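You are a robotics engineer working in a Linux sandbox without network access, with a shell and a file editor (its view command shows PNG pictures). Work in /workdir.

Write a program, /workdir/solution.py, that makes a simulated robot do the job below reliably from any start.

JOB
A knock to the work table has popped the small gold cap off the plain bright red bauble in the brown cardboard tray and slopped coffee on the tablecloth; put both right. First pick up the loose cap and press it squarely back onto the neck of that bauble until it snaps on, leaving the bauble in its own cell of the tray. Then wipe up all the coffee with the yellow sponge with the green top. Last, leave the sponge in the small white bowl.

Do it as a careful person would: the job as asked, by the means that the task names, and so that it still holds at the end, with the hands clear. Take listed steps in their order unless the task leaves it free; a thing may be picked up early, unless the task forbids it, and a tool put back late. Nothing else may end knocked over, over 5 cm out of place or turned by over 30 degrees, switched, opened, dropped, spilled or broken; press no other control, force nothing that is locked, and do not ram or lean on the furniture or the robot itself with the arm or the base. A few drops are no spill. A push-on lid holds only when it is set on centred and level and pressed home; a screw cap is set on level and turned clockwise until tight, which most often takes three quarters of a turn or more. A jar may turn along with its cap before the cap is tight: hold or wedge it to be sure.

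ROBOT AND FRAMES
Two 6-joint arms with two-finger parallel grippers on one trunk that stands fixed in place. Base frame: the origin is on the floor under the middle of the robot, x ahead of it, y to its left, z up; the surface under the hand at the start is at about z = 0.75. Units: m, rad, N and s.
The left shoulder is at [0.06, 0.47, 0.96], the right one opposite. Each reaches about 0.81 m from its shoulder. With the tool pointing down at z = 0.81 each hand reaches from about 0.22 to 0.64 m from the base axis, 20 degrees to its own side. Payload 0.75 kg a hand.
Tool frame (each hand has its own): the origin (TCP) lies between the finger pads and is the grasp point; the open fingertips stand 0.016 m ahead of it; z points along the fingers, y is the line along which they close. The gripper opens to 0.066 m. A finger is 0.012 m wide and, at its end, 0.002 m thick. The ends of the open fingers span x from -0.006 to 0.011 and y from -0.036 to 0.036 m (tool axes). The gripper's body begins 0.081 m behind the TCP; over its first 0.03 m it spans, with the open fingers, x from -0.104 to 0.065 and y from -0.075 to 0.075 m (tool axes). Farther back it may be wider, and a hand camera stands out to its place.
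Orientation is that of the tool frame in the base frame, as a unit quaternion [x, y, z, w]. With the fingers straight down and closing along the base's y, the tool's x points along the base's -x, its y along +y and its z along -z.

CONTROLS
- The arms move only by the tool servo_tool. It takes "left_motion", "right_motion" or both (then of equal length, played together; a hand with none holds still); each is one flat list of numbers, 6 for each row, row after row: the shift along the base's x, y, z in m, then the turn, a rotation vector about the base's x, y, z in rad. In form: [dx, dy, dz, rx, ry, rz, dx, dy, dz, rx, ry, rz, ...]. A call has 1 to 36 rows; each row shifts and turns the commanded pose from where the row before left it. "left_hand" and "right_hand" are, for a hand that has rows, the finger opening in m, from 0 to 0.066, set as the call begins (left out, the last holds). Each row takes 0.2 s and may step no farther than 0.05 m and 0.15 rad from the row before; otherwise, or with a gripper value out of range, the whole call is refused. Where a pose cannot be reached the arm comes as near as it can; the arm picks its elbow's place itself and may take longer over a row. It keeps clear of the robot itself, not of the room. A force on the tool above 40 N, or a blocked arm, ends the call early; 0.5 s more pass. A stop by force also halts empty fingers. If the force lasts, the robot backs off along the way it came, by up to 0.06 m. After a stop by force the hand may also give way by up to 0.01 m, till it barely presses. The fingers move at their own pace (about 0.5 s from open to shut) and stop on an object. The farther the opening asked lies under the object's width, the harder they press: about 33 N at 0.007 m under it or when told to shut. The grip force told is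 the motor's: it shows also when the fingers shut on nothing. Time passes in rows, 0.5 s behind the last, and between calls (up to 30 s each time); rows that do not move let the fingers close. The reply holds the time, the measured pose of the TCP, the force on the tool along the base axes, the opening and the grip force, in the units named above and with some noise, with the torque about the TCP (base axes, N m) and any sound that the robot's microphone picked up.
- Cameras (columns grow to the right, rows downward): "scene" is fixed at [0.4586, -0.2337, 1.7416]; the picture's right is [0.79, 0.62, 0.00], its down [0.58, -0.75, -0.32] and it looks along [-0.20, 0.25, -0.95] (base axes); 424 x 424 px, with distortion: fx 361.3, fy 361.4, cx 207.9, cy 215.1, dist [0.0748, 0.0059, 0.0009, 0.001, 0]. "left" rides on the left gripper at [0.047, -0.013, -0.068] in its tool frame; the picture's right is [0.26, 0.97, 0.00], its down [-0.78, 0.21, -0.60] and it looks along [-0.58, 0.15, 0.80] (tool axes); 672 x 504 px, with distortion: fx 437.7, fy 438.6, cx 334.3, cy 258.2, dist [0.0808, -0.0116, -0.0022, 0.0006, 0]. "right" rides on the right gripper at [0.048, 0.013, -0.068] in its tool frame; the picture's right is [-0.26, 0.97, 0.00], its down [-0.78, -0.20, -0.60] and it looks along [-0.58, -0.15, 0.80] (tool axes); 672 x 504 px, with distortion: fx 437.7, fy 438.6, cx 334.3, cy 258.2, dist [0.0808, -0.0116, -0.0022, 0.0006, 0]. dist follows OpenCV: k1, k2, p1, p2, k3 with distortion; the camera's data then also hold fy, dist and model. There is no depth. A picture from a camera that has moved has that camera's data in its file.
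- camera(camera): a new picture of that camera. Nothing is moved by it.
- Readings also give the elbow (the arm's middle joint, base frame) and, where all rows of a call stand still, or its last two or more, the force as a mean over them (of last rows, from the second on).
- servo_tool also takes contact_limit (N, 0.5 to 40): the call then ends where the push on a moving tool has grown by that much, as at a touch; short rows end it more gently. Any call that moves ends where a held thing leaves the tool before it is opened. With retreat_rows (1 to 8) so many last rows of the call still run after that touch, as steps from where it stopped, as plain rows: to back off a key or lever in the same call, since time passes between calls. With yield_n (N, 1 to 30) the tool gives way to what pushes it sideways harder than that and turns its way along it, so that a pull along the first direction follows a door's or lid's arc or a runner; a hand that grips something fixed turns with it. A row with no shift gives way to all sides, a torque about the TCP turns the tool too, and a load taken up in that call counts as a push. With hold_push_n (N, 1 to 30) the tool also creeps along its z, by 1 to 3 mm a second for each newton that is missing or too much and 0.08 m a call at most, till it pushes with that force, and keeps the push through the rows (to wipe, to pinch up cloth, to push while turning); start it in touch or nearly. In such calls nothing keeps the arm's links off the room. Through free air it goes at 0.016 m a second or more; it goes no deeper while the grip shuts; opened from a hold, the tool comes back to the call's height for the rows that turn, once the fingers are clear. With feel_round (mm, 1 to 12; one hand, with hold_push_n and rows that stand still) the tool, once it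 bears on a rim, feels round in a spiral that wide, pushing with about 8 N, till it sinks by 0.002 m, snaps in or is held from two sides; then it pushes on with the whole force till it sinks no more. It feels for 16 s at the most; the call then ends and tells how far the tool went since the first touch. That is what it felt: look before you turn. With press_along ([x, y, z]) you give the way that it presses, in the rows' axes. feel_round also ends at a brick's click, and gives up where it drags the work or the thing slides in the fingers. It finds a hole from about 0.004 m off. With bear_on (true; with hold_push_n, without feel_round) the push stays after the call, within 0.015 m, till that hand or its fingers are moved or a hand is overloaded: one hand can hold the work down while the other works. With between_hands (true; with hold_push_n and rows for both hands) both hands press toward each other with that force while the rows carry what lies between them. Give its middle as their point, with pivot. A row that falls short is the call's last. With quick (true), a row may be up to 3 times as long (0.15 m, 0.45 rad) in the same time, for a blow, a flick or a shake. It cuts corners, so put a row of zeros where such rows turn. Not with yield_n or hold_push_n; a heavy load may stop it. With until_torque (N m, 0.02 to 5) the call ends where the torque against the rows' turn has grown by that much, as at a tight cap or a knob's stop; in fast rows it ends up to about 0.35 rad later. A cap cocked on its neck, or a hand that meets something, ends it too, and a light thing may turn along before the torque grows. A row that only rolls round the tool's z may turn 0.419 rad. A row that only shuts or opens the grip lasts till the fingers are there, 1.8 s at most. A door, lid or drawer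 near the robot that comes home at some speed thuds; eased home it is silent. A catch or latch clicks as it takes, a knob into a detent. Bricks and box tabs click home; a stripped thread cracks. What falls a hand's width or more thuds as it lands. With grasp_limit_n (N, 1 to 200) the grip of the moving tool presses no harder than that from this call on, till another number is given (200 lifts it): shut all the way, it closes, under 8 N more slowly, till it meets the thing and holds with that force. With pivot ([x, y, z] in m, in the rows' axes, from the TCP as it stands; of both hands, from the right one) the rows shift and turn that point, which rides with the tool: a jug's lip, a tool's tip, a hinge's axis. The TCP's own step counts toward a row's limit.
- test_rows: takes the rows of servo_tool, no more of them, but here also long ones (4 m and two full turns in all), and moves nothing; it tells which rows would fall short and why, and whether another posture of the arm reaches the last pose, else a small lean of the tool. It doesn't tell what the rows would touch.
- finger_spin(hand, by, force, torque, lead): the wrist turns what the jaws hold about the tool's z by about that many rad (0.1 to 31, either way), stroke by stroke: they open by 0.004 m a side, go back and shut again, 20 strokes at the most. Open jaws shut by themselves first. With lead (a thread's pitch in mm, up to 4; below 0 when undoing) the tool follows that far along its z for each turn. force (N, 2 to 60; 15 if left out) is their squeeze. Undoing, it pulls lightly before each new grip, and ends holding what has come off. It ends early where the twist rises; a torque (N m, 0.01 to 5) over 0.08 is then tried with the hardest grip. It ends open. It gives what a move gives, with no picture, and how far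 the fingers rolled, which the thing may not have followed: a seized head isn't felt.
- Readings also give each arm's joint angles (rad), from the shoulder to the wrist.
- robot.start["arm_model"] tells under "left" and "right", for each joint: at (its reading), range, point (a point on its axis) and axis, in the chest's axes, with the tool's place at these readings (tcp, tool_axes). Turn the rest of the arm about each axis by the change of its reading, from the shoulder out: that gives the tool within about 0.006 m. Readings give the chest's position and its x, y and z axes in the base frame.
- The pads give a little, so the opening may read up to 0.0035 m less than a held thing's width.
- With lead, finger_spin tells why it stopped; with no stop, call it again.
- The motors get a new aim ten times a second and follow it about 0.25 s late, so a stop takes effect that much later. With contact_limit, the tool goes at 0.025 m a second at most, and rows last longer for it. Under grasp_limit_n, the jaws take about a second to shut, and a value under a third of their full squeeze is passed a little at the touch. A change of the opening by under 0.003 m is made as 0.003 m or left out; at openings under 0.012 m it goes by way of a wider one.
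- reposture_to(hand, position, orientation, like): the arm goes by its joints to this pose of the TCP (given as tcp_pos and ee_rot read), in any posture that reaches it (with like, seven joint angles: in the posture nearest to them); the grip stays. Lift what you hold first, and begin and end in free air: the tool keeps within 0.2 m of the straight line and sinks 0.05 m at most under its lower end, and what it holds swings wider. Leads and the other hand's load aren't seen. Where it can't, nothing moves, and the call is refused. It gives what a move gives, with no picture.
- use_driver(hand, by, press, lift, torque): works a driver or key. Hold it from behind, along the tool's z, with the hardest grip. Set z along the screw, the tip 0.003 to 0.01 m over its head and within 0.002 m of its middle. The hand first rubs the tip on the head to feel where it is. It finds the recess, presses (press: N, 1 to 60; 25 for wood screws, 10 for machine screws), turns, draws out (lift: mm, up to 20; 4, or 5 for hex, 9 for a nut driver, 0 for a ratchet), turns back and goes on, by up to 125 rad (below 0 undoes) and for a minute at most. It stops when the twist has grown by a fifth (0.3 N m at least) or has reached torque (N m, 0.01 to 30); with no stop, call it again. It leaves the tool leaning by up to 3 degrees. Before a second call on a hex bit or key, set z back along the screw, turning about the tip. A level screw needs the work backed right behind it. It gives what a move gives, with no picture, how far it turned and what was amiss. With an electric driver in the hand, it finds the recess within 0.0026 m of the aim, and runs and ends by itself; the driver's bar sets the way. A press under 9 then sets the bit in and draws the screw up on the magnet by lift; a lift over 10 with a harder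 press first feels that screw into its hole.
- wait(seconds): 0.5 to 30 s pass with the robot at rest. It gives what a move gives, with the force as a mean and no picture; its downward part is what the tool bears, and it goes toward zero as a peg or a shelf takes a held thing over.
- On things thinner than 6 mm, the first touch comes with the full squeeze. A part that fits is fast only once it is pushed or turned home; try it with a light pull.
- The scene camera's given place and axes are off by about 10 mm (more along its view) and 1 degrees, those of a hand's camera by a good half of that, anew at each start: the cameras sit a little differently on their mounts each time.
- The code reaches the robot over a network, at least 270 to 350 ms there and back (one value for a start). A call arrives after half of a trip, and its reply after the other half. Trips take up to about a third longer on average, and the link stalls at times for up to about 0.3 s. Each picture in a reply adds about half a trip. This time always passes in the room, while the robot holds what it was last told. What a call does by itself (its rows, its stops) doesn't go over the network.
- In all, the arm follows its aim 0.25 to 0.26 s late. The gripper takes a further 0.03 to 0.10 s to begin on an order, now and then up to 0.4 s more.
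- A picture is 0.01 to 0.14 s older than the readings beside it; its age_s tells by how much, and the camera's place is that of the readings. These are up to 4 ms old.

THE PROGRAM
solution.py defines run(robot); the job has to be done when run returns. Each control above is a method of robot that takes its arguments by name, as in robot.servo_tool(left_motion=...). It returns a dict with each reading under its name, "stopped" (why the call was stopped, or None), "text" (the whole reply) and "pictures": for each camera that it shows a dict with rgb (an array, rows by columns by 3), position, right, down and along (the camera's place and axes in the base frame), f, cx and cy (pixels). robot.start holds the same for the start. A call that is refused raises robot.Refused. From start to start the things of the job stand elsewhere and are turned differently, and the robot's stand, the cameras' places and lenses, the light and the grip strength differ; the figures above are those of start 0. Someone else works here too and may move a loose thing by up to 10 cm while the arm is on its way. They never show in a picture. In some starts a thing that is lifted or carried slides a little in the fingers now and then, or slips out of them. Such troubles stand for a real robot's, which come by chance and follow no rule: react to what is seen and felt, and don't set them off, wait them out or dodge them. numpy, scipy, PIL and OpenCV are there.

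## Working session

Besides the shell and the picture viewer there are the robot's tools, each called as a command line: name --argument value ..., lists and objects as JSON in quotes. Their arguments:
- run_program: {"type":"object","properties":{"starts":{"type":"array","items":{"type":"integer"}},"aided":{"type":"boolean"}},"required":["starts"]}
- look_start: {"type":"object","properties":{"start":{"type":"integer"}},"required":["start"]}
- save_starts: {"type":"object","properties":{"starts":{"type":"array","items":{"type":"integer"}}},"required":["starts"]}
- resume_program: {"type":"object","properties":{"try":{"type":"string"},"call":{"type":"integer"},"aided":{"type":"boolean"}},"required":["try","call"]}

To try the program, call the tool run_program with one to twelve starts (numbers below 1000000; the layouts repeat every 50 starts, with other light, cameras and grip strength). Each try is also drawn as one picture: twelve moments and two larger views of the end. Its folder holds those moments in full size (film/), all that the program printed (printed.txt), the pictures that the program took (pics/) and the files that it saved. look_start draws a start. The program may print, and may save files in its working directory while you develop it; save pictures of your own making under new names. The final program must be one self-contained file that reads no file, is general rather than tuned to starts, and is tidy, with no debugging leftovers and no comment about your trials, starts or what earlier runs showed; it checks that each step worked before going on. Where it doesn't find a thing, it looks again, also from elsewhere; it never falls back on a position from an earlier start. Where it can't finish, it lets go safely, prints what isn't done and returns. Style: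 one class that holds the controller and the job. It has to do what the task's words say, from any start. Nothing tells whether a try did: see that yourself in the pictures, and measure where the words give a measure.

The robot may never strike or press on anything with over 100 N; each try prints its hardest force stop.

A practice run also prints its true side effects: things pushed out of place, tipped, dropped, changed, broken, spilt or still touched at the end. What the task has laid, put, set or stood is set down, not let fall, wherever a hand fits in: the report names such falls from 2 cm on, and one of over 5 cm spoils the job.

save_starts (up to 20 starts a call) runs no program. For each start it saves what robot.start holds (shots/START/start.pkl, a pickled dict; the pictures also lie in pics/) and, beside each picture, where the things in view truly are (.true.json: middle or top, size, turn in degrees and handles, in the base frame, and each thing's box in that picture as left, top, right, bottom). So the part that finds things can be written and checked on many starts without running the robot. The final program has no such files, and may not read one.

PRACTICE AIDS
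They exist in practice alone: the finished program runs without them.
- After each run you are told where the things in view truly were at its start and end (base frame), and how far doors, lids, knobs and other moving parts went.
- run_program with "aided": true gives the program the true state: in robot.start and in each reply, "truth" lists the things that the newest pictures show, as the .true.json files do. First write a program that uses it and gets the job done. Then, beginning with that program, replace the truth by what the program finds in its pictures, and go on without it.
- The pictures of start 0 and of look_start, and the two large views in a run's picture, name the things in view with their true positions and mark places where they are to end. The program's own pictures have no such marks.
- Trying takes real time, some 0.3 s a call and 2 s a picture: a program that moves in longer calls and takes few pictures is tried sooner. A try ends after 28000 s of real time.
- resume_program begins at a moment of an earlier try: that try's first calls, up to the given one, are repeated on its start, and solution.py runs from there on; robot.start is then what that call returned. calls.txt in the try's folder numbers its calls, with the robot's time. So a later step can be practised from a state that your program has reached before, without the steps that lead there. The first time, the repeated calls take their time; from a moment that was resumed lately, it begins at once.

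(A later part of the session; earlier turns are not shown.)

View /workdir/tmp/c.png

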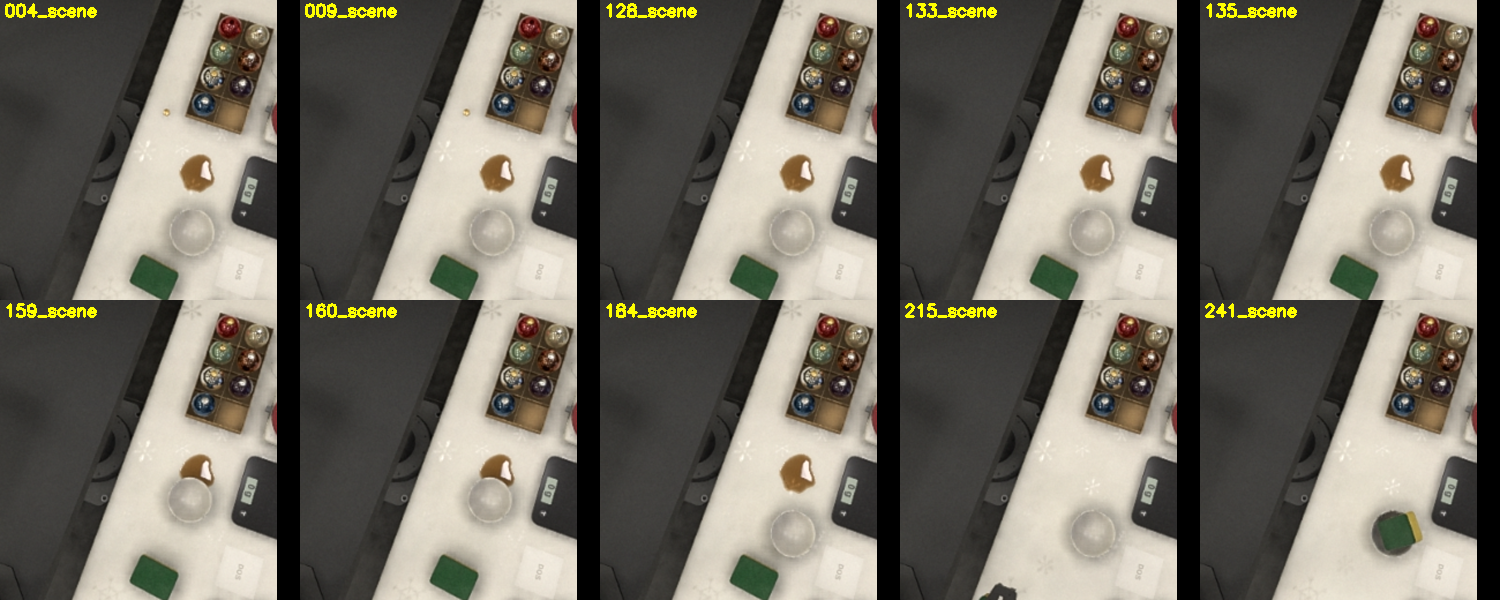

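View /workdir/tmp/d.png

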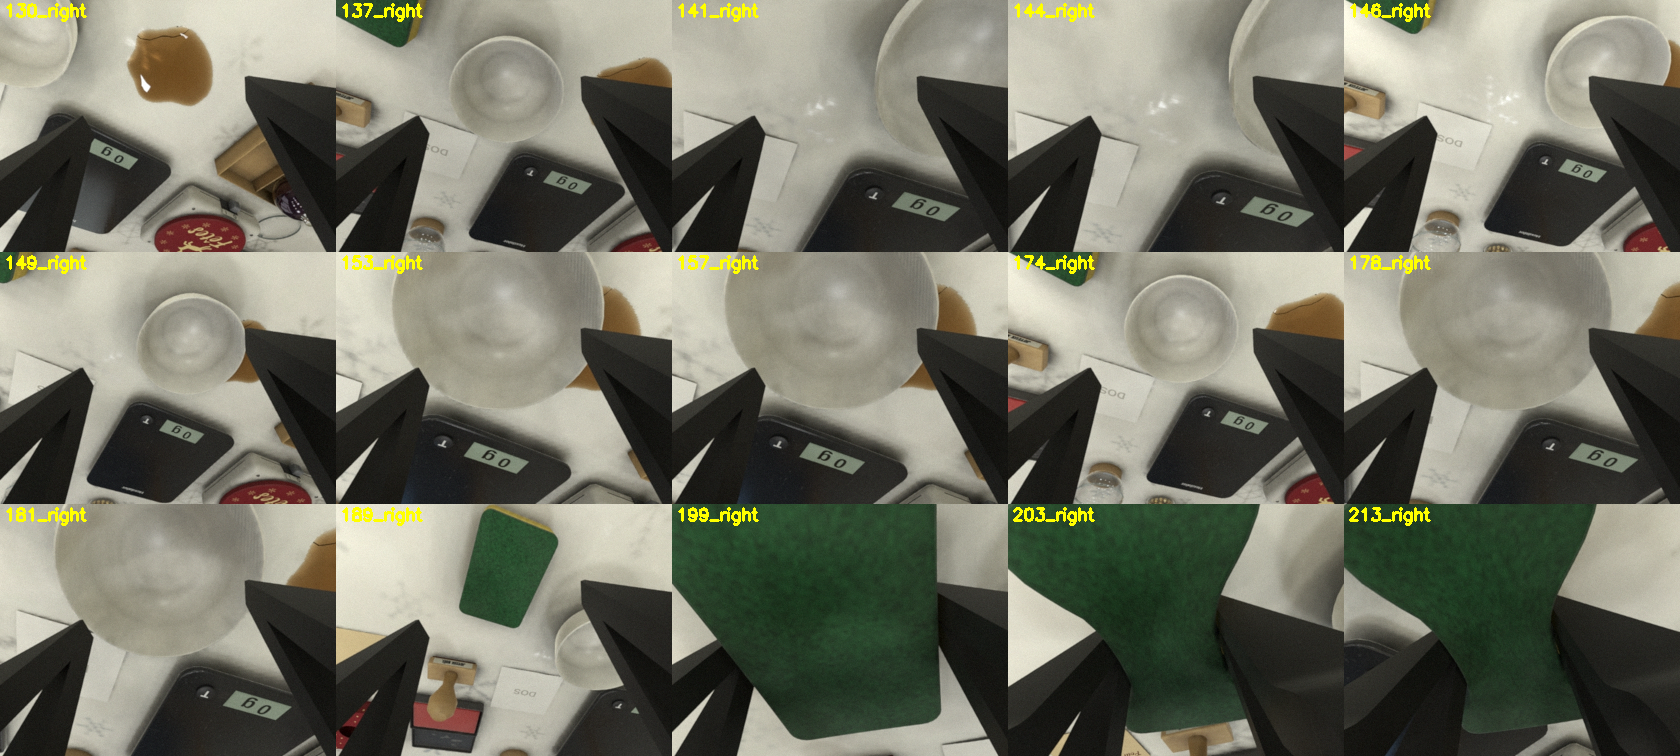

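View /workdir/tmp/e.png

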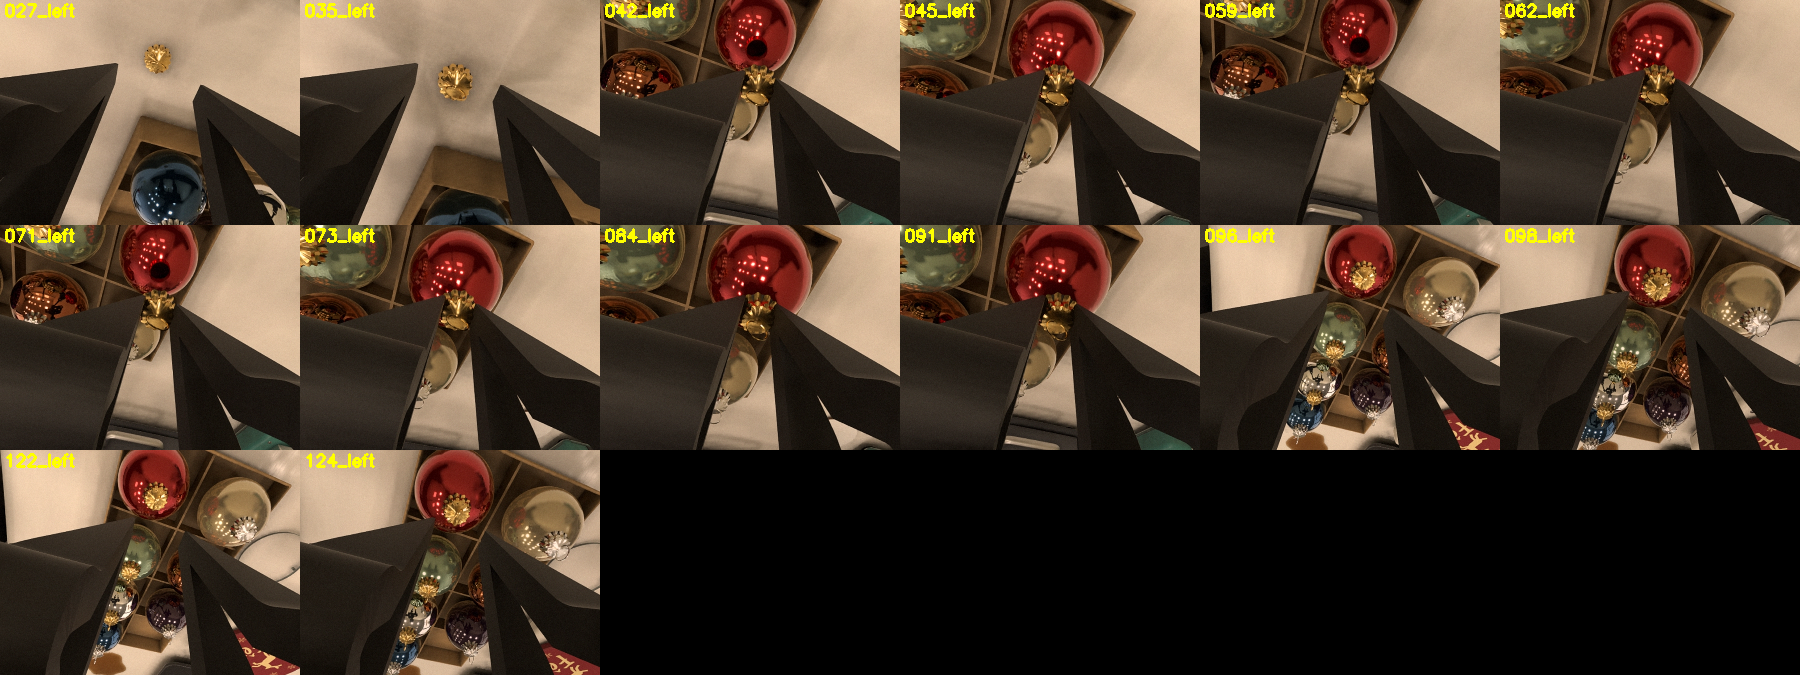

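View /workdir/tmp/a.png

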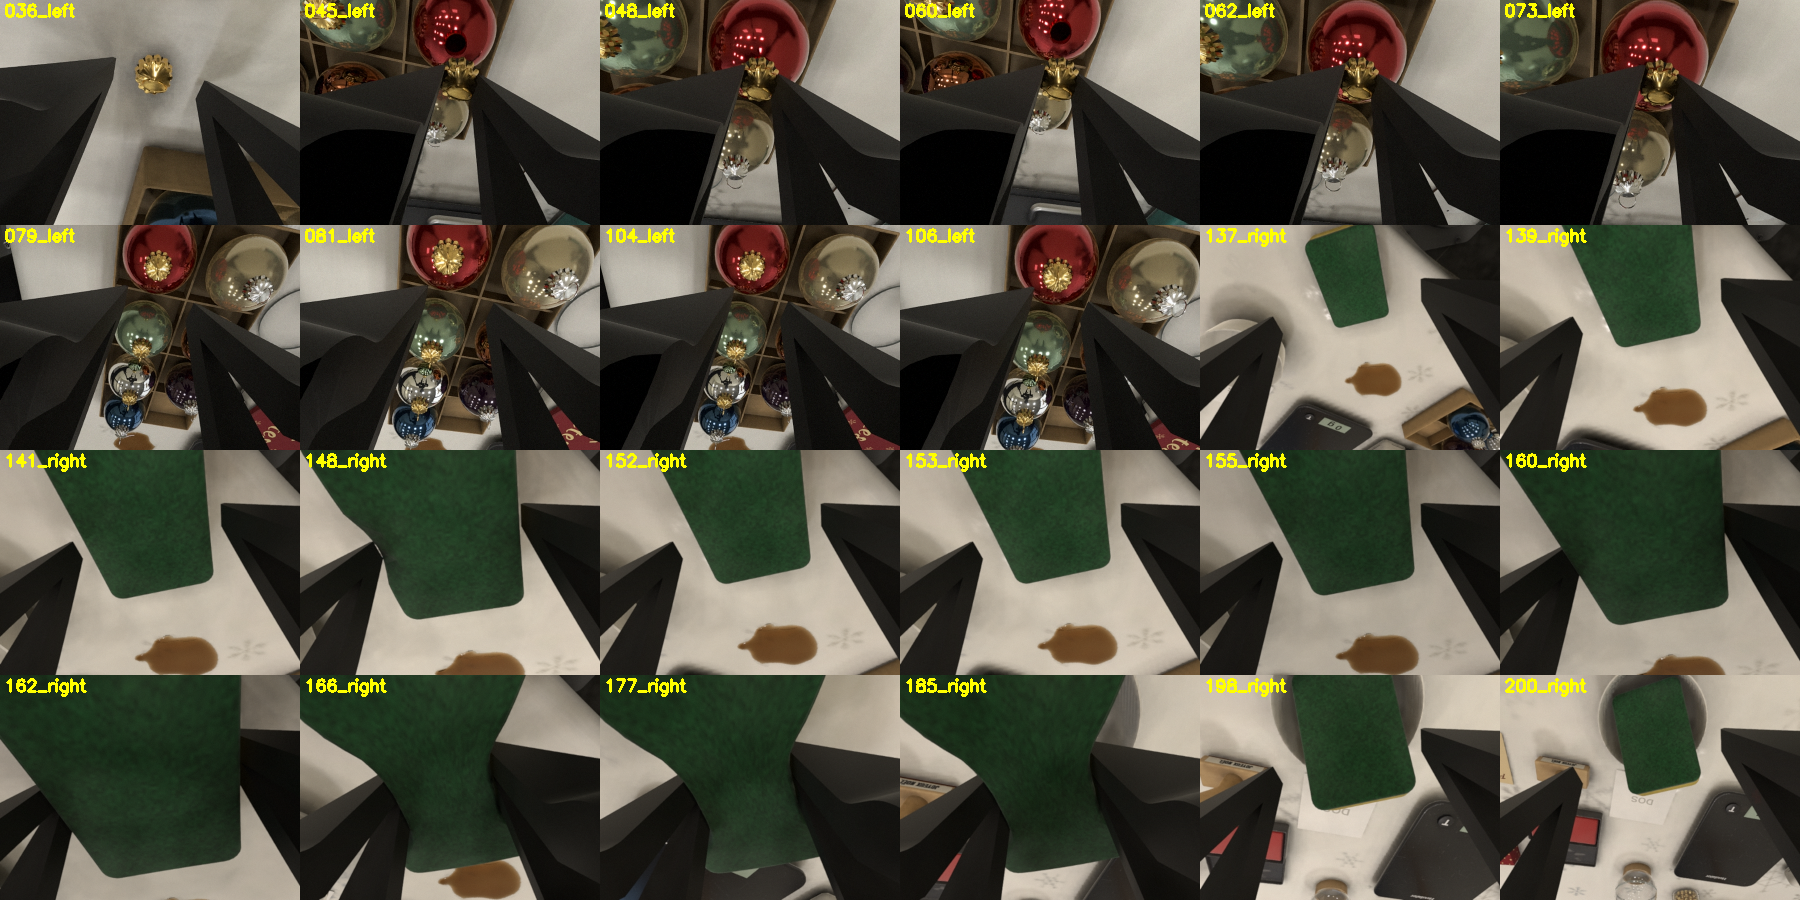

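run_program --starts '[418,419,420,421,422,423,424,425,426,427,428,429]'

```text
start 418: the program ran to its end; ended at 401 s after 191 calls; force stops 0; side effects: none; picture: runs/119_start418/film.png
truly, at the start (base frame, m): plain bauble middle [0.374, 0.278, 0.786], turned -90.0 degrees; sponge middle [0.337, -0.294, 0.766]; weighing bowl middle [0.463, -0.26, 0.774], turned -4.0 degrees; bauble cap middle [0.374, 0.206, 0.823], turned -90.0 degrees; bauble cap middle [0.374, 0.134, 0.823], turned -90.0 degrees; bauble cap middle [0.446, 0.206, 0.823], turned -90.0 degrees; bauble cap middle [0.446, 0.134, 0.823], turned -90.0 degrees; bauble cap middle [0.446, 0.278, 0.823], turned -90.0 degrees; plain bauble middle [0.374, 0.206, 0.786], turned -90.0 degrees; bauble cap middle [0.374, 0.062, 0.823], turned -90.0 degrees; plain bauble middle [0.374, 0.134, 0.786], turned -90.0 degrees; plain bauble middle [0.446, 0.206, 0.786], turned -90.0 degrees; plain bauble middle [0.446, 0.134, 0.786], turned -90.0 degrees; plain bauble middle [0.446, 0.278, 0.786], turned -90.0 degrees; bauble tray middle [0.41, 0.17, 0.764], turned -90.0 degrees; plain bauble middle [0.374, 0.062, 0.786], turned -90.0 degrees
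truly, at the end (base frame, m): plain bauble middle [0.372, 0.278, 0.786], turned -90.0 degrees; sponge middle [0.476, -0.252, 0.8]; weighing bowl middle [0.463, -0.26, 0.774], turned -4.0 degrees; bauble cap middle [0.371, 0.278, 0.823], turned -105.0 degrees; bauble cap middle [0.446, 0.278, 0.823], turned -90.0 degrees; bauble cap middle [0.374, 0.206, 0.823], turned -90.0 degrees; plain bauble middle [0.446, 0.278, 0.786], turned -90.0 degrees; rubber stamp middle [0.54, -0.39, 0.789], turned -90.0 degrees; plain bauble middle [0.374, 0.206, 0.786], turned -90.0 degrees; white print blank middle [0.545, 0.46, 0.751], turned -90.0 degrees; gift card middle [0.545, -0.51, 0.75], turned -90.0 degrees; bauble cap middle [0.446, 0.206, 0.823], turned -90.0 degrees; cash box key middle [0.52, -0.723, 0.79], turned to 0.0 degrees (shut 0.0, open 90.0); plain bauble middle [0.446, 0.206, 0.786], turned -90.0 degrees; engraver switch middle [0.634, 0.287, 0.95], slid to 0.0 (shut 0.0, open 0.014)
truly, parts that move: kitchen scale tare button slides from 0 (shut) to 2 (open) mm: -0 at the start, -0 to -0 on the way, -0 at the end; engraver switch slides from 0 (shut) to 14 (open) mm: 0 at the start, 0 to 0 on the way, 0 at the end; heat press switch slides from 0 (shut) to 14 (open) mm: 0 at the start, 0 to 0 on the way, 0 at the end; turntable switch slides from 0 (shut) to 14 (open) mm: 0 at the start, 0 to 0 on the way, 0 at the end; turntable plate turns from 0 (shut) to 360 (open) degrees: 0 at the start, 0 to 0 on the way, 0 at the end; cash box key turns from 0 (shut) to 90 (open) degrees: 0 at the start, 0 to 0 on the way, 0 at the end
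Done: cap on, coffee wiped up, sponge in the bowl.

start 419: the program ran to its end; ended at 347 s after 157 calls; force stops 0; side effects: none; picture: runs/119_start419/film.png
truly, at the start (base frame, m): plain bauble middle [0.324, 0.278, 0.786], turned -90.0 degrees; sponge middle [0.253, -0.242, 0.766]; weighing bowl middle [0.394, -0.295, 0.774], turned 24.0 degrees; bauble cap middle [0.324, 0.134, 0.823], turned -90.0 degrees; bauble cap middle [0.324, 0.062, 0.823], turned -90.0 degrees; bauble cap middle [0.396, 0.134, 0.823], turned -90.0 degrees; bauble cap middle [0.324, 0.206, 0.823], turned -90.0 degrees; bauble cap middle [0.396, 0.206, 0.823], turned -90.0 degrees; plain bauble middle [0.324, 0.134, 0.786], turned -90.0 degrees; plain bauble middle [0.324, 0.062, 0.786], turned -90.0 degrees; plain bauble middle [0.396, 0.134, 0.786], turned -90.0 degrees; plain bauble middle [0.324, 0.206, 0.786], turned -90.0 degrees; plain bauble middle [0.396, 0.206, 0.786], turned -90.0 degrees; bauble cap middle [0.396, 0.278, 0.823], turned -90.0 degrees; bauble tray middle [0.36, 0.17, 0.764], turned -90.0 degrees; turntable switch middle [0.478, 0.107, 0.767], slid to 0.0 (shut 0.0, open 0.014)
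truly, at the end (base frame, m): plain bauble middle [0.32, 0.279, 0.786], turned -94.0 degrees; sponge middle [0.407, -0.287, 0.8]; weighing bowl middle [0.394, -0.295, 0.774], turned 24.0 degrees; bauble cap middle [0.324, 0.281, 0.823], turned -95.0 degrees; bauble cap middle [0.395, 0.278, 0.823], turned -90.0 degrees; plain bauble middle [0.395, 0.278, 0.786], turned -90.0 degrees; bauble cap middle [0.323, 0.206, 0.823], turned -90.0 degrees; rubber stamp middle [0.49, -0.39, 0.789], turned -90.0 degrees; white print blank middle [0.495, 0.46, 0.751], turned -90.0 degrees; gift card middle [0.495, -0.51, 0.75], turned -90.0 degrees; bauble cap middle [0.395, 0.206, 0.823], turned -90.0 degrees; plain bauble middle [0.323, 0.206, 0.786], turned -90.0 degrees; engraver switch middle [0.584, 0.287, 0.95], slid to 0.0 (shut 0.0, open 0.014); cash box key middle [0.47, -0.723, 0.79], turned to 0.0 degrees (shut 0.0, open 90.0); plain bauble middle [0.395, 0.206, 0.786], turned -90.0 degrees; cash box lid middle [0.55, -0.725, 0.826], turned to -0.0 degrees (shut 0.0, open 105.0)
truly, parts that move: turntable switch slides from 0 (shut) to 14 (open) mm: 0 at the start, 0 to 0 on the way, 0 at the end; kitchen scale tare button slides from 0 (shut) to 2 (open) mm: -0 at the start, -0 to -0 on the way, -0 at the end; engraver switch slides from 0 (shut) to 14 (open) mm: 0 at the start, 0 to 0 on the way, 0 at the end; cash box lid turns from 0 (shut) to 105 (open) degrees: -0 at the start, -0 to -0 on the way, -0 at the end; turntable plate turns from 0 (shut) to 360 (open) degrees: 0 at the start, 0 to 0 on the way, 0 at the end; cash box key turns from 0 (shut) to 90 (open) degrees: 0 at the start, 0 to 0 on the way, 0 at the end
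Done: cap on, coffee wiped up, sponge in the bowl.

start 420: the program ran to its end; ended at 300 s after 127 calls; force stops 0; side effects: none; picture: runs/119_start420/film.png
truly, at the start (base frame, m): plain bauble middle [0.324, 0.278, 0.786], turned -90.0 degrees; sponge middle [0.277, -0.347, 0.766]; weighing bowl middle [0.41, -0.25, 0.774], turned -90.0 degrees; bauble cap middle [0.324, 0.062, 0.823], turned -90.0 degrees; bauble cap middle [0.324, 0.134, 0.823], turned -90.0 degrees; bauble cap middle [0.396, 0.134, 0.823], turned -90.0 degrees; bauble cap middle [0.324, 0.206, 0.823], turned -90.0 degrees; plain bauble middle [0.324, 0.062, 0.786], turned -90.0 degrees; plain bauble middle [0.324, 0.134, 0.786], turned -90.0 degrees; bauble cap middle [0.396, 0.206, 0.823], turned -90.0 degrees; plain bauble middle [0.396, 0.134, 0.786], turned -90.0 degrees; plain bauble middle [0.324, 0.206, 0.786], turned -90.0 degrees; bauble cap middle [0.24, 0.02, 0.759], turned -90.0 degrees; plain bauble middle [0.396, 0.206, 0.786], turned -90.0 degrees; bauble tray middle [0.36, 0.17, 0.764], turned -90.0 degrees; bauble cap middle [0.396, 0.278, 0.823], turned -90.0 degrees
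truly, at the end (base frame, m): plain bauble middle [0.323, 0.279, 0.786], turned -90.0 degrees; sponge middle [0.423, -0.243, 0.8]; weighing bowl middle [0.41, -0.25, 0.774], turned -90.0 degrees; bauble cap middle [0.322, 0.279, 0.823], turned -91.0 degrees; bauble cap middle [0.396, 0.278, 0.823], turned -90.0 degrees; plain bauble middle [0.396, 0.278, 0.786], turned -90.0 degrees; rubber stamp middle [0.49, -0.39, 0.789], turned -90.0 degrees; bauble cap middle [0.324, 0.206, 0.823], turned -90.0 degrees; gift card middle [0.495, -0.51, 0.75], turned -90.0 degrees; bauble cap middle [0.396, 0.206, 0.823], turned -90.0 degrees; plain bauble middle [0.324, 0.206, 0.786], turned -90.0 degrees; plain bauble middle [0.396, 0.206, 0.786], turned -90.0 degrees; coin middle [0.565, -0.53, 0.751], turned -90.0 degrees; coin middle [0.56, -0.57, 0.751], turned -90.0 degrees; cash box lid middle [0.549, -0.725, 0.826], turned to -0.0 degrees (shut 0.0, open 105.0); bauble cap middle [0.324, 0.134, 0.823], turned -90.0 degrees
truly, parts that move: kitchen scale tare button slides from 0 (shut) to 2 (open) mm: -0 at the start, -0 to -0 on the way, -0 at the end; engraver switch slides from 0 (shut) to 14 (open) mm: 0 at the start, 0 to 0 on the way, 0 at the end; cash box lid turns from 0 (shut) to 105 (open) degrees: -0 at the start, -0 to -0 on the way, -0 at the end; turntable switch slides from 0 (shut) to 14 (open) mm: 0 at the start, 0 to 0 on the way, 0 at the end; turntable plate turns from 0 (shut) to 360 (open) degrees: 0 at the start, 0 to 0 on the way, 0 at the end
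Done: cap on, coffee wiped up, sponge in the bowl.

start 421: the program ran to its end; ended at 340 s after 150 calls; force stops 0; side effects: none; picture: runs/119_start421/film.png
truly, at the start (base frame, m): plain bauble middle [0.324, 0.278, 0.786], turned -90.0 degrees; sponge middle [0.253, -0.23, 0.766]; weighing bowl middle [0.395, -0.259, 0.774], turned -15.0 degrees; bauble cap middle [0.324, 0.134, 0.823], turned -90.0 degrees; bauble cap middle [0.324, 0.206, 0.823], turned -90.0 degrees; bauble cap middle [0.396, 0.134, 0.823], turned -90.0 degrees; bauble cap middle [0.396, 0.206, 0.823], turned -90.0 degrees; bauble cap middle [0.324, 0.062, 0.823], turned -90.0 degrees; plain bauble middle [0.324, 0.134, 0.786], turned -90.0 degrees; bauble cap middle [0.396, 0.278, 0.823], turned -90.0 degrees; plain bauble middle [0.324, 0.206, 0.786], turned -90.0 degrees; plain bauble middle [0.396, 0.134, 0.786], turned -90.0 degrees; plain bauble middle [0.396, 0.206, 0.786], turned -90.0 degrees; plain bauble middle [0.324, 0.062, 0.786], turned -90.0 degrees; kitchen scale tare button middle [0.489, -0.155, 0.769], slid to -0.0 (shut 0.0, open 0.002); bauble tray middle [0.36, 0.17, 0.764], turned -90.0 degrees
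truly, at the end (base frame, m): plain bauble middle [0.323, 0.278, 0.786], turned -90.0 degrees; sponge middle [0.408, -0.253, 0.8]; weighing bowl middle [0.395, -0.259, 0.774], turned -15.0 degrees; bauble cap middle [0.321, 0.278, 0.823], turned -90.0 degrees; bauble cap middle [0.396, 0.278, 0.823], turned -90.0 degrees; heat press switch middle [0.484, 0.577, 0.771], slid to 0.0 (shut 0.0, open 0.014); plain bauble middle [0.396, 0.278, 0.786], turned -90.0 degrees; rubber stamp middle [0.49, -0.39, 0.789], turned -90.0 degrees; bauble cap middle [0.324, 0.206, 0.823], turned -90.0 degrees; white print blank middle [0.495, 0.46, 0.751], turned -90.0 degrees; gift card middle [0.495, -0.51, 0.75], turned -90.0 degrees; bauble cap middle [0.396, 0.206, 0.823], turned -90.0 degrees; plain bauble middle [0.324, 0.206, 0.786], turned -90.0 degrees; engraver switch middle [0.584, 0.287, 0.95], slid to 0.0 (shut 0.0, open 0.014); start key middle [0.63, 0.34, 0.987], slid to -0.0 (shut 0.0, open 0.002); plain bauble middle [0.396, 0.206, 0.786], turned -90.0 degrees
truly, parts that move: kitchen scale tare button slides from 0 (shut) to 2 (open) mm: -0 at the start, -0 to -0 on the way, -0 at the end; heat press switch slides from 0 (shut) to 14 (open) mm: 0 at the start, 0 to 0 on the way, 0 at the end; engraver switch slides from 0 (shut) to 14 (open) mm: 0 at the start, 0 to 0 on the way, 0 at the end; start key slides from 0 (shut) to 2 (open) mm: -0 at the start, -0 to -0 on the way, -0 at the end; turntable switch slides from 0 (shut) to 14 (open) mm: 0 at the start, 0 to 0 on the way, 0 at the end; turntable plate turns from 0 (shut) to 360 (open) degrees: 0 at the start, 0 to 0 on the way, 0 at the end
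Done: cap on, coffee wiped up, sponge in the bowl.

start 422: the program ran to its end; ended at 331 s after 151 calls; force stops 0; side effects: none; picture: runs/119_start422/film.png
truly, at the start (base frame, m): plain bauble middle [0.374, 0.278, 0.786], turned -90.0 degrees; sponge middle [0.269, -0.203, 0.766]; weighing bowl middle [0.445, -0.252, 0.774], turned -180.0 degrees; bauble cap middle [0.374, 0.134, 0.823], turned -90.0 degrees; bauble cap middle [0.374, 0.206, 0.823], turned -90.0 degrees; bauble cap middle [0.374, 0.062, 0.823], turned -90.0 degrees; bauble cap middle [0.446, 0.134, 0.823], turned -90.0 degrees; bauble cap middle [0.446, 0.206, 0.823], turned -90.0 degrees; plain bauble middle [0.374, 0.134, 0.786], turned -90.0 degrees; plain bauble middle [0.374, 0.206, 0.786], turned -90.0 degrees; plain bauble middle [0.374, 0.062, 0.786], turned -90.0 degrees; bauble cap middle [0.446, 0.278, 0.823], turned -90.0 degrees; plain bauble middle [0.446, 0.134, 0.786], turned -90.0 degrees; plain bauble middle [0.446, 0.206, 0.786], turned -90.0 degrees; bauble cap middle [0.29, 0.02, 0.759], turned -90.0 degrees; bauble tray middle [0.41, 0.17, 0.764], turned -90.0 degrees
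truly, at the end (base frame, m): plain bauble middle [0.375, 0.277, 0.786], turned -90.0 degrees; sponge middle [0.457, -0.247, 0.801]; weighing bowl middle [0.445, -0.252, 0.774], turned -180.0 degrees; bauble cap middle [0.375, 0.277, 0.823], turned -90.0 degrees; bauble cap middle [0.446, 0.278, 0.823], turned -90.0 degrees; bauble cap middle [0.374, 0.206, 0.823], turned -90.0 degrees; plain bauble middle [0.446, 0.278, 0.786], turned -90.0 degrees; plain bauble middle [0.374, 0.206, 0.786], turned -90.0 degrees; rubber stamp middle [0.54, -0.39, 0.789], turned -90.0 degrees; white print blank middle [0.545, 0.46, 0.751], turned -90.0 degrees; bauble cap middle [0.446, 0.206, 0.823], turned -90.0 degrees; gift card middle [0.545, -0.51, 0.75], turned -90.0 degrees; cash box key middle [0.52, -0.723, 0.79], turned to 0.0 degrees (shut 0.0, open 90.0); plain bauble middle [0.446, 0.206, 0.786], turned -90.0 degrees; engraver switch middle [0.634, 0.287, 0.95], slid to 0.0 (shut 0.0, open 0.014)
truly, parts that move: kitchen scale tare button slides from 0 (shut) to 2 (open) mm: -0 at the start, -0 to -0 on the way, -0 at the end; turntable switch slides from 0 (shut) to 14 (open) mm: 0 at the start, 0 to 0 on the way, 0 at the end; engraver switch slides from 0 (shut) to 14 (open) mm: 0 at the start, 0 to 0 on the way, 0 at the end; turntable plate turns from 0 (shut) to 360 (open) degrees: 0 at the start, 0 to 0 on the way, 0 at the end; cash box key turns from 0 (shut) to 90 (open) degrees: 0 at the start, 0 to 0 on the way, 0 at the end
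Done: cap on, coffee wiped up, sponge in the bowl.

start 423: the program ran to its end; ended at 372 s after 168 calls; force stops 0; side effects: none; picture: runs/119_start423/film.png
truly, at the start (base frame, m): plain bauble middle [0.424, 0.278, 0.786], turned -90.0 degrees; sponge middle [0.366, -0.323, 0.766]; weighing bowl middle [0.51, -0.263, 0.774], turned -21.0 degrees; bauble cap middle [0.424, 0.134, 0.823], turned -90.0 degrees; bauble cap middle [0.424, 0.062, 0.823], turned -90.0 degrees; bauble cap middle [0.424, 0.206, 0.823], turned -90.0 degrees; plain bauble middle [0.424, 0.134, 0.786], turned -90.0 degrees; bauble cap middle [0.496, 0.134, 0.823], turned -90.0 degrees; plain bauble middle [0.424, 0.062, 0.786], turned -90.0 degrees; plain bauble middle [0.424, 0.206, 0.786], turned -90.0 degrees; bauble cap middle [0.496, 0.206, 0.823], turned -90.0 degrees; bauble cap middle [0.34, 0.02, 0.759], turned -90.0 degrees; plain bauble middle [0.496, 0.134, 0.786], turned -90.0 degrees; bauble cap middle [0.496, 0.278, 0.823], turned -90.0 degrees; bauble tray middle [0.46, 0.17, 0.764], turned -90.0 degrees; plain bauble middle [0.496, 0.206, 0.786], turned -90.0 degrees
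truly, at the end (base frame, m): plain bauble middle [0.422, 0.278, 0.786], turned -90.0 degrees; sponge middle [0.524, -0.258, 0.8]; weighing bowl middle [0.51, -0.263, 0.774], turned -21.0 degrees; bauble cap middle [0.421, 0.278, 0.823], turned -89.0 degrees; bauble cap middle [0.496, 0.278, 0.823], turned -90.0 degrees; bauble cap middle [0.424, 0.206, 0.823], turned -90.0 degrees; plain bauble middle [0.496, 0.278, 0.786], turned -90.0 degrees; plain bauble middle [0.424, 0.206, 0.786], turned -90.0 degrees; bauble cap middle [0.496, 0.206, 0.823], turned -90.0 degrees; rubber stamp middle [0.59, -0.39, 0.789], turned -90.0 degrees
truly, parts that move: kitchen scale tare button slides from 0 (shut) to 2 (open) mm: -0 at the start, -0 to -0 on the way, -0 at the end; turntable switch slides from 0 (shut) to 14 (open) mm: 0 at the start, 0 to 0 on the way, 0 at the end; turntable plate turns from 0 (shut) to 360 (open) degrees: 0 at the start, 0 to 0 on the way, 0 at the end; cash box lid turns from 0 (shut) to 105 (open) degrees: -0 at the start, -0 to -0 on the way, -0 at the end
Done: cap on, coffee wiped up, sponge in the bowl.

start 424: the program ran to its end; ended at 335 s after 144 calls; force stops 0; side effects: none; picture: runs/119_start424/film.png
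truly, at the start (base frame, m): plain bauble middle [0.374, 0.278, 0.786], turned -90.0 degrees; sponge middle [0.273, -0.188, 0.766]; weighing bowl middle [0.44, -0.345, 0.774], turned -93.0 degrees; bauble cap middle [0.374, 0.134, 0.823], turned -90.0 degrees; bauble cap middle [0.374, 0.062, 0.823], turned -90.0 degrees; bauble cap middle [0.446, 0.134, 0.823], turned -90.0 degrees; bauble cap middle [0.374, 0.206, 0.823], turned -90.0 degrees; plain bauble middle [0.374, 0.134, 0.786], turned -90.0 degrees; plain bauble middle [0.374, 0.062, 0.786], turned -90.0 degrees; bauble cap middle [0.446, 0.206, 0.823], turned -90.0 degrees; plain bauble middle [0.446, 0.134, 0.786], turned -90.0 degrees; plain bauble middle [0.374, 0.206, 0.786], turned -90.0 degrees; plain bauble middle [0.446, 0.206, 0.786], turned -90.0 degrees; bauble tray middle [0.41, 0.17, 0.764], turned -90.0 degrees; bauble cap middle [0.446, 0.278, 0.823], turned -90.0 degrees; plain bauble middle [0.446, 0.278, 0.786], turned -90.0 degrees
truly, at the end (base frame, m): plain bauble middle [0.371, 0.279, 0.786], turned -86.0 degrees; sponge middle [0.399, -0.4, 0.8]; weighing bowl middle [0.385, -0.403, 0.774], turned -92.0 degrees; bauble cap middle [0.373, 0.279, 0.823], turned -88.0 degrees; bauble cap middle [0.446, 0.278, 0.823], turned -90.0 degrees; bauble cap middle [0.374, 0.206, 0.823], turned -90.0 degrees; plain bauble middle [0.446, 0.278, 0.786], turned -90.0 degrees; rubber stamp middle [0.54, -0.39, 0.789], turned -90.0 degrees; gift card middle [0.545, -0.51, 0.75], turned -90.0 degrees; white print blank middle [0.545, 0.46, 0.751], turned -90.0 degrees; plain bauble middle [0.374, 0.206, 0.786], turned -90.0 degrees; bauble cap middle [0.446, 0.206, 0.823], turned -90.0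 degrees; cash box key middle [0.52, -0.723, 0.79], turned to 0.0 degrees (shut 0.0, open 90.0); plain bauble middle [0.446, 0.206, 0.786], turned -90.0 degrees; engraver switch middle [0.634, 0.287, 0.95], slid to 0.0 (shut 0.0, open 0.014)
truly, parts that move: kitchen scale tare button slides from 0 (shut) to 2 (open) mm: -0 at the start, -0 to -0 on the way, -0 at the end; turntable switch slides from 0 (shut) to 14 (open) mm: 0 at the start, 0 to 0 on the way, 0 at the end; engraver switch slides from 0 (shut) to 14 (open) mm: 0 at the start, 0 to 0 on the way, 0 at the end; turntable plate turns from 0 (shut) to 360 (open) degrees: 0 at the start, 0 to 0 on the way, 0 at the end; cash box lid turns from 0 (shut) to 105 (open) degrees: -0 at the start, -0 to -0 on the way, -0 at the end; cash box key turns from 0 (shut) to 90 (open) degrees: 0 at the start, 0 to 0 on the way, 0 at the end
Done: cap on, coffee wiped up, sponge in the bowl.

start 425: the program ran to its end; ended at 343 s after 156 calls; force stops 0; side effects: none; picture: runs/119_start425/film.png
truly, at the start (base frame, m): plain bauble middle [0.424, 0.328, 0.786], turned -90.0 degrees; sponge middle [0.334, -0.227, 0.766]; weighing bowl middle [0.472, -0.325, 0.774], turned -65.0 degrees; bauble cap middle [0.424, 0.184, 0.823], turned -90.0 degrees; bauble cap middle [0.424, 0.112, 0.823], turned -90.0 degrees; bauble cap middle [0.424, 0.256, 0.823], turned -90.0 degrees; plain bauble middle [0.424, 0.184, 0.786], turned -90.0 degrees; bauble cap middle [0.496, 0.184, 0.823], turned -90.0 degrees; plain bauble middle [0.424, 0.112, 0.786], turned -90.0 degrees; plain bauble middle [0.424, 0.256, 0.786], turned -90.0 degrees; bauble cap middle [0.496, 0.256, 0.823], turned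 -90.0 degrees; bauble cap middle [0.34, 0.07, 0.759], turned -90.0 degrees; plain bauble middle [0.496, 0.184, 0.786], turned -90.0 degrees; bauble cap middle [0.496, 0.328, 0.823], turned -90.0 degrees; plain bauble middle [0.496, 0.256, 0.786], turned -90.0 degrees; bauble tray middle [0.46, 0.22, 0.764], turned -90.0 degrees
truly, at the end (base frame, m): plain bauble middle [0.423, 0.327, 0.786], turned -90.0 degrees; sponge middle [0.485, -0.321, 0.8]; weighing bowl middle [0.472, -0.325, 0.774], turned -65.0 degrees; bauble cap middle [0.423, 0.327, 0.823], turned -90.0 degrees; bauble cap middle [0.496, 0.328, 0.823], turned -90.0 degrees; bauble cap middle [0.424, 0.256, 0.823], turned -90.0 degrees; plain bauble middle [0.496, 0.328, 0.786], turned -90.0 degrees; plain bauble middle [0.424, 0.256, 0.786], turned -90.0 degrees; bauble cap middle [0.496, 0.256, 0.823], turned -90.0 degrees; bauble cap middle [0.424, 0.184, 0.823], turned -90.0 degrees; plain bauble middle [0.496, 0.256, 0.786], turned -90.0 degrees; plain bauble middle [0.424, 0.184, 0.786], turned -90.0 degrees; cash box key middle [0.57, -0.673, 0.79], turned to 0.0 degrees (shut 0.0, open 90.0); heat press switch middle [0.584, 0.627, 0.771], slid to 0.0 (shut 0.0, open 0.014)
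truly, parts that move: turntable switch slides from 0 (shut) to 14 (open) mm: 0 at the start, 0 to 0 on the way, 0 at the end; heat press switch slides from 0 (shut) to 14 (open) mm: 0 at the start, 0 to 0 on the way, 0 at the end; kitchen scale tare button slides from 0 (shut) to 2 (open) mm: -0 at the start, -0 to -0 on the way, -0 at the end; cash box lid turns from 0 (shut) to 105 (open) degrees: -0 at the start, -0 to -0 on the way, -0 at the end; turntable plate turns from 0 (shut) to 360 (open) degrees: 0 at the start, 0 to 0 on the way, 0 at the end; cash box key turns from 0 (shut) to 90 (open) degrees: 0 at the start, 0 to 0 on the way, 0 at the end
Done: cap on, coffee wiped up, sponge in the bowl.

start 426: the program ran to its end; ended at 320 s after 139 calls; force stops 0; side effects: none; picture: runs/119_start426/film.png
truly, at the start (base frame, m): plain bauble middle [0.374, 0.278, 0.786], turned -90.0 degrees; sponge middle [0.339, -0.309, 0.766]; weighing bowl middle [0.441, -0.372, 0.774], turned -89.0 degrees; bauble cap middle [0.374, 0.134, 0.823], turned -90.0 degrees; bauble cap middle [0.374, 0.062, 0.823], turned -90.0 degrees; bauble cap middle [0.374, 0.206, 0.823], turned -90.0 degrees; bauble cap middle [0.446, 0.134, 0.823], turned -90.0 degrees; plain bauble middle [0.374, 0.134, 0.786], turned -90.0 degrees; bauble cap middle [0.446, 0.206, 0.823], turned -90.0 degrees; plain bauble middle [0.374, 0.062, 0.786], turned -90.0 degrees; plain bauble middle [0.374, 0.206, 0.786], turned -90.0 degrees; plain bauble middle [0.446, 0.134, 0.786], turned -90.0 degrees; plain bauble middle [0.446, 0.206, 0.786], turned -90.0 degrees; bauble cap middle [0.446, 0.278, 0.823], turned -90.0 degrees; bauble tray middle [0.41, 0.17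, 0.764], turned -90.0 degrees; bauble cap middle [0.29, 0.02, 0.759], turned -90.0 degrees
truly, at the end (base frame, m): plain bauble middle [0.372, 0.279, 0.786], turned -90.0 degrees; sponge middle [0.454, -0.368, 0.8]; weighing bowl middle [0.441, -0.372, 0.774], turned -89.0 degrees; bauble cap middle [0.371, 0.279, 0.823], turned -91.0 degrees; bauble cap middle [0.446, 0.278, 0.823], turned -90.0 degrees; bauble cap middle [0.374, 0.206, 0.823], turned -90.0 degrees; plain bauble middle [0.446, 0.278, 0.786], turned -90.0 degrees; rubber stamp middle [0.54, -0.39, 0.789], turned -90.0 degrees; white print blank middle [0.545, 0.46, 0.751], turned -90.0 degrees; gift card middle [0.545, -0.51, 0.75], turned -90.0 degrees; plain bauble middle [0.374, 0.206, 0.786], turned -90.0 degrees; bauble cap middle [0.446, 0.206, 0.823], turned -90.0 degrees; cash box key middle [0.52, -0.723, 0.79], turned to 0.0 degrees (shut 0.0, open 90.0); plain bauble middle [0.446, 0.206, 0.786], turned -90.0 degrees; engraver switch middle [0.634, 0.287, 0.95], slid to 0.0 (shut 0.0, open 0.014)
truly, parts that move: kitchen scale tare button slides from 0 (shut) to 2 (open) mm: -0 at the start, -0 to -0 on the way, -0 at the end; engraver switch slides from 0 (shut) to 14 (open) mm: 0 at the start, 0 to 0 on the way, 0 at the end; turntable switch slides from 0 (shut) to 14 (open) mm: 0 at the start, 0 to 0 on the way, 0 at the end; cash box lid turns from 0 (shut) to 105 (open) degrees: -0 at the start, -0 to -0 on the way, -0 at the end; turntable plate turns from 0 (shut) to 360 (open) degrees: 0 at the start, 0 to 0 on the way, 0 at the end; cash box key turns from 0 (shut) to 90 (open) degrees: 0 at the start, 0 to 0 on the way, 0 at the end
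Done: cap on, coffee wiped up, sponge in the bowl.

start 427: the program ran to its end; ended at 548 s after 238 calls; force stops 0; side effects: bead bowl was pushed out of place; sponge is still touched; picture: runs/119_start427/film.png
truly, at the start (base frame, m): plain bauble middle [0.374, 0.228, 0.786], turned -90.0 degrees; sponge middle [0.357, -0.318, 0.766]; weighing bowl middle [0.46, -0.3, 0.774], turned -90.0 degrees; bauble cap middle [0.374, 0.084, 0.823], turned -90.0 degrees; bauble cap middle [0.374, 0.012, 0.823], turned -90.0 degrees; bauble cap middle [0.374, 0.156, 0.823], turned -90.0 degrees; plain bauble middle [0.374, 0.084, 0.786], turned -90.0 degrees; bauble cap middle [0.446, 0.084, 0.823], turned -90.0 degrees; plain bauble middle [0.374, 0.012, 0.786], turned -90.0 degrees; plain bauble middle [0.374, 0.156, 0.786], turned -90.0 degrees; bauble cap middle [0.446, 0.156, 0.823], turned -90.0 degrees; bauble cap middle [0.29, -0.03, 0.759], turned -90.0 degrees; plain bauble middle [0.446, 0.084, 0.786], turned -90.0 degrees; bauble cap middle [0.446, 0.228, 0.823], turned -90.0 degrees; plain bauble middle [0.446, 0.156, 0.786], turned -90.0 degrees; bauble tray middle [0.41, 0.12, 0.764], turned -90.0 degrees
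truly, at the end (base frame, m): plain bauble middle [0.373, 0.229, 0.786], turned -90.0 degrees; sponge middle [0.251, -0.499, 1.059]; weighing bowl middle [0.392, -0.267, 0.774], turned -69.0 degrees; bauble cap middle [0.371, 0.229, 0.823], turned -72.0 degrees; heat press switch middle [0.534, 0.527, 0.771], slid to 0.0 (shut 0.0, open 0.014); rubber stamp middle [0.54, -0.44, 0.789], turned -90.0 degrees; bauble cap middle [0.446, 0.228, 0.823], turned -90.0 degrees; white print blank middle [0.545, 0.41, 0.751], turned -90.0 degrees; plain bauble middle [0.446, 0.228, 0.786], turned -90.0 degrees; bauble cap middle [0.374, 0.156, 0.823], turned -90.0 degrees
truly, parts that move: heat press switch slides from 0 (shut) to 14 (open) mm: 0 at the start, 0 to 0 on the way, 0 at the end; kitchen scale tare button slides from 0 (shut) to 2 (open) mm: -0 at the start, -0 to -0 on the way, -0 at the end; turntable switch slides from 0 (shut) to 14 (open) mm: 0 at the start, 0 to 0 on the way, 0 at the end; turntable plate turns from 0 (shut) to 360 (open) degrees: 0 at the start, 0 to 0 on the way, 0 at the end
Not done: the sponge is not in the bowl (the sponge clings to the fingers)

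start 428: the program ran to its end; ended at 388 s after 171 calls; force stops 0; side effects: none; picture: runs/119_start428/film.png
truly, at the start (base frame, m): plain bauble middle [0.374, 0.328, 0.786], turned -90.0 degrees; sponge middle [0.272, -0.285, 0.766]; weighing bowl middle [0.406, -0.265, 0.774], turned 9.0 degrees; bauble cap middle [0.374, 0.112, 0.823], turned -90.0 degrees; bauble cap middle [0.374, 0.184, 0.823], turned -90.0 degrees; bauble cap middle [0.446, 0.184, 0.823], turned -90.0 degrees; bauble cap middle [0.374, 0.256, 0.823], turned -90.0 degrees; plain bauble middle [0.374, 0.112, 0.786], turned -90.0 degrees; plain bauble middle [0.374, 0.184, 0.786], turned -90.0 degrees; bauble cap middle [0.446, 0.256, 0.823], turned -90.0 degrees; plain bauble middle [0.446, 0.184, 0.786], turned -90.0 degrees; plain bauble middle [0.374, 0.256, 0.786], turned -90.0 degrees; bauble cap middle [0.29, 0.07, 0.759], turned -90.0 degrees; plain bauble middle [0.446, 0.256, 0.786], turned -90.0 degrees; kitchen scale tare button middle [0.539, -0.105, 0.769], slid to -0.0 (shut 0.0, open 0.002); bauble tray middle [0.41, 0.22, 0.764], turned -90.0 degrees
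truly, at the end (base frame, m): plain bauble middle [0.373, 0.329, 0.786], turned -90.0 degrees; sponge middle [0.417, -0.258, 0.8]; weighing bowl middle [0.406, -0.265, 0.774], turned 9.0 degrees; bauble cap middle [0.372, 0.33, 0.823], turned -96.0 degrees; bauble cap middle [0.446, 0.328, 0.823], turned -90.0 degrees; bauble cap middle [0.374, 0.256, 0.823], turned -90.0 degrees; plain bauble middle [0.446, 0.328, 0.786], turned -90.0 degrees; plain bauble middle [0.374, 0.256, 0.786], turned -90.0 degrees; bauble cap middle [0.446, 0.256, 0.823], turned -90.0 degrees; plain bauble middle [0.446, 0.256, 0.786], turned -90.0 degrees; bauble cap middle [0.374, 0.184, 0.823], turned -90.0 degrees; cash box key middle [0.52, -0.673, 0.79], turned to 0.0 degrees (shut 0.0, open 90.0); white print blank middle [0.545, 0.51, 0.751], turned -90.0 degrees; gift card middle [0.545, -0.46, 0.75], turned -90.0 degrees; engraver switch middle [0.634, 0.337, 0.95], slid to 0.0 (shut 0.0, open 0.014); rubber stamp middle [0.54, -0.34, 0.789], turned -90.0 degrees
truly, parts that move: kitchen scale tare button slides from 0 (shut) to 2 (open) mm: -0 at the start, -0 to -0 on the way, -0 at the end; cash box key turns from 0 (shut) to 90 (open) degrees: 0 at the start, 0 to 0 on the way, 0 at the end; engraver switch slides from 0 (shut) to 14 (open) mm: 0 at the start, 0 to 0 on the way, 0 at the end; turntable switch slides from 0 (shut) to 14 (open) mm: 0 at the start, 0 to 0 on the way, 0 at the end; turntable plate turns from 0 (shut) to 360 (open) degrees: 0 at the start, 0 to 0 on the way, 0 at the end; cash box lid turns from 0 (shut) to 105 (open) degrees: -0 at the start, -0 to -0 on the way, -0 at the end
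Done: cap on, coffee wiped up, sponge in the bowl.

start 429: the program ran to its end; ended at 350 s after 157 calls; force stops 0; side effects: none; picture: runs/119_start429/film.png
truly, at the start (base frame, m): plain bauble middle [0.424, 0.328, 0.786], turned -90.0 degrees; sponge middle [0.335, -0.302, 0.766]; weighing bowl middle [0.487, -0.306, 0.774], turned -144.0 degrees; bauble cap middle [0.424, 0.184, 0.823], turned -90.0 degrees; bauble cap middle [0.424, 0.256, 0.823], turned -90.0 degrees; bauble cap middle [0.424, 0.112, 0.823], turned -90.0 degrees; bauble cap middle [0.496, 0.184, 0.823], turned -90.0 degrees; plain bauble middle [0.424, 0.184, 0.786], turned -90.0 degrees; bauble cap middle [0.496, 0.256, 0.823], turned -90.0 degrees; plain bauble middle [0.424, 0.256, 0.786], turned -90.0 degrees; plain bauble middle [0.424, 0.112, 0.786], turned -90.0 degrees; plain bauble middle [0.496, 0.184, 0.786], turned -90.0 degrees; bauble cap middle [0.496, 0.328, 0.823], turned -90.0 degrees; plain bauble middle [0.496, 0.256, 0.786], turned -90.0 degrees; bauble tray middle [0.46, 0.22, 0.764], turned -90.0 degrees; bauble cap middle [0.34, 0.07, 0.759], turned -90.0 degrees
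truly, at the end (base frame, m): plain bauble middle [0.424, 0.328, 0.786], turned -91.0 degrees; sponge middle [0.5, -0.3, 0.8]; weighing bowl middle [0.487, -0.306, 0.774], turned -144.0 degrees; bauble cap middle [0.423, 0.329, 0.823], turned -70.0 degrees; bauble cap middle [0.496, 0.328, 0.823], turned -90.0 degrees; bauble cap middle [0.424, 0.256, 0.823], turned -90.0 degrees; plain bauble middle [0.496, 0.328, 0.786], turned -90.0 degrees; plain bauble middle [0.424, 0.256, 0.786], turned -90.0 degrees; bauble cap middle [0.496, 0.256, 0.823], turned -90.0 degrees; bauble cap middle [0.424, 0.184, 0.823], turned -90.0 degrees; plain bauble middle [0.496, 0.256, 0.786], turned -90.0 degrees; cash box key middle [0.57, -0.673, 0.79], turned to 0.0 degrees (shut 0.0, open 90.0); plain bauble middle [0.424, 0.184, 0.786], turned -90.0 degrees
truly, parts that move: kitchen scale tare button slides from 0 (shut) to 2 (open) mm: -0 at the start, -0 to -0 on the way, -0 at the end; turntable switch slides from 0 (shut) to 14 (open) mm: 0 at the start, 0 to 0 on the way, 0 at the end; turntable plate turns from 0 (shut) to 360 (open) degrees: 0 at the start, 0 to 0 on the way, 0 at the end; cash box lid turns from 0 (shut) to 105 (open) degrees: -0 at the start, -0 to -0 on the way, -0 at the end; cash box key turns from 0 (shut) to 90 (open) degrees: 0 at the start, 0 to 0 on the way, 0 at the end
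Done: cap on, coffee wiped up, sponge in the bowl.
```

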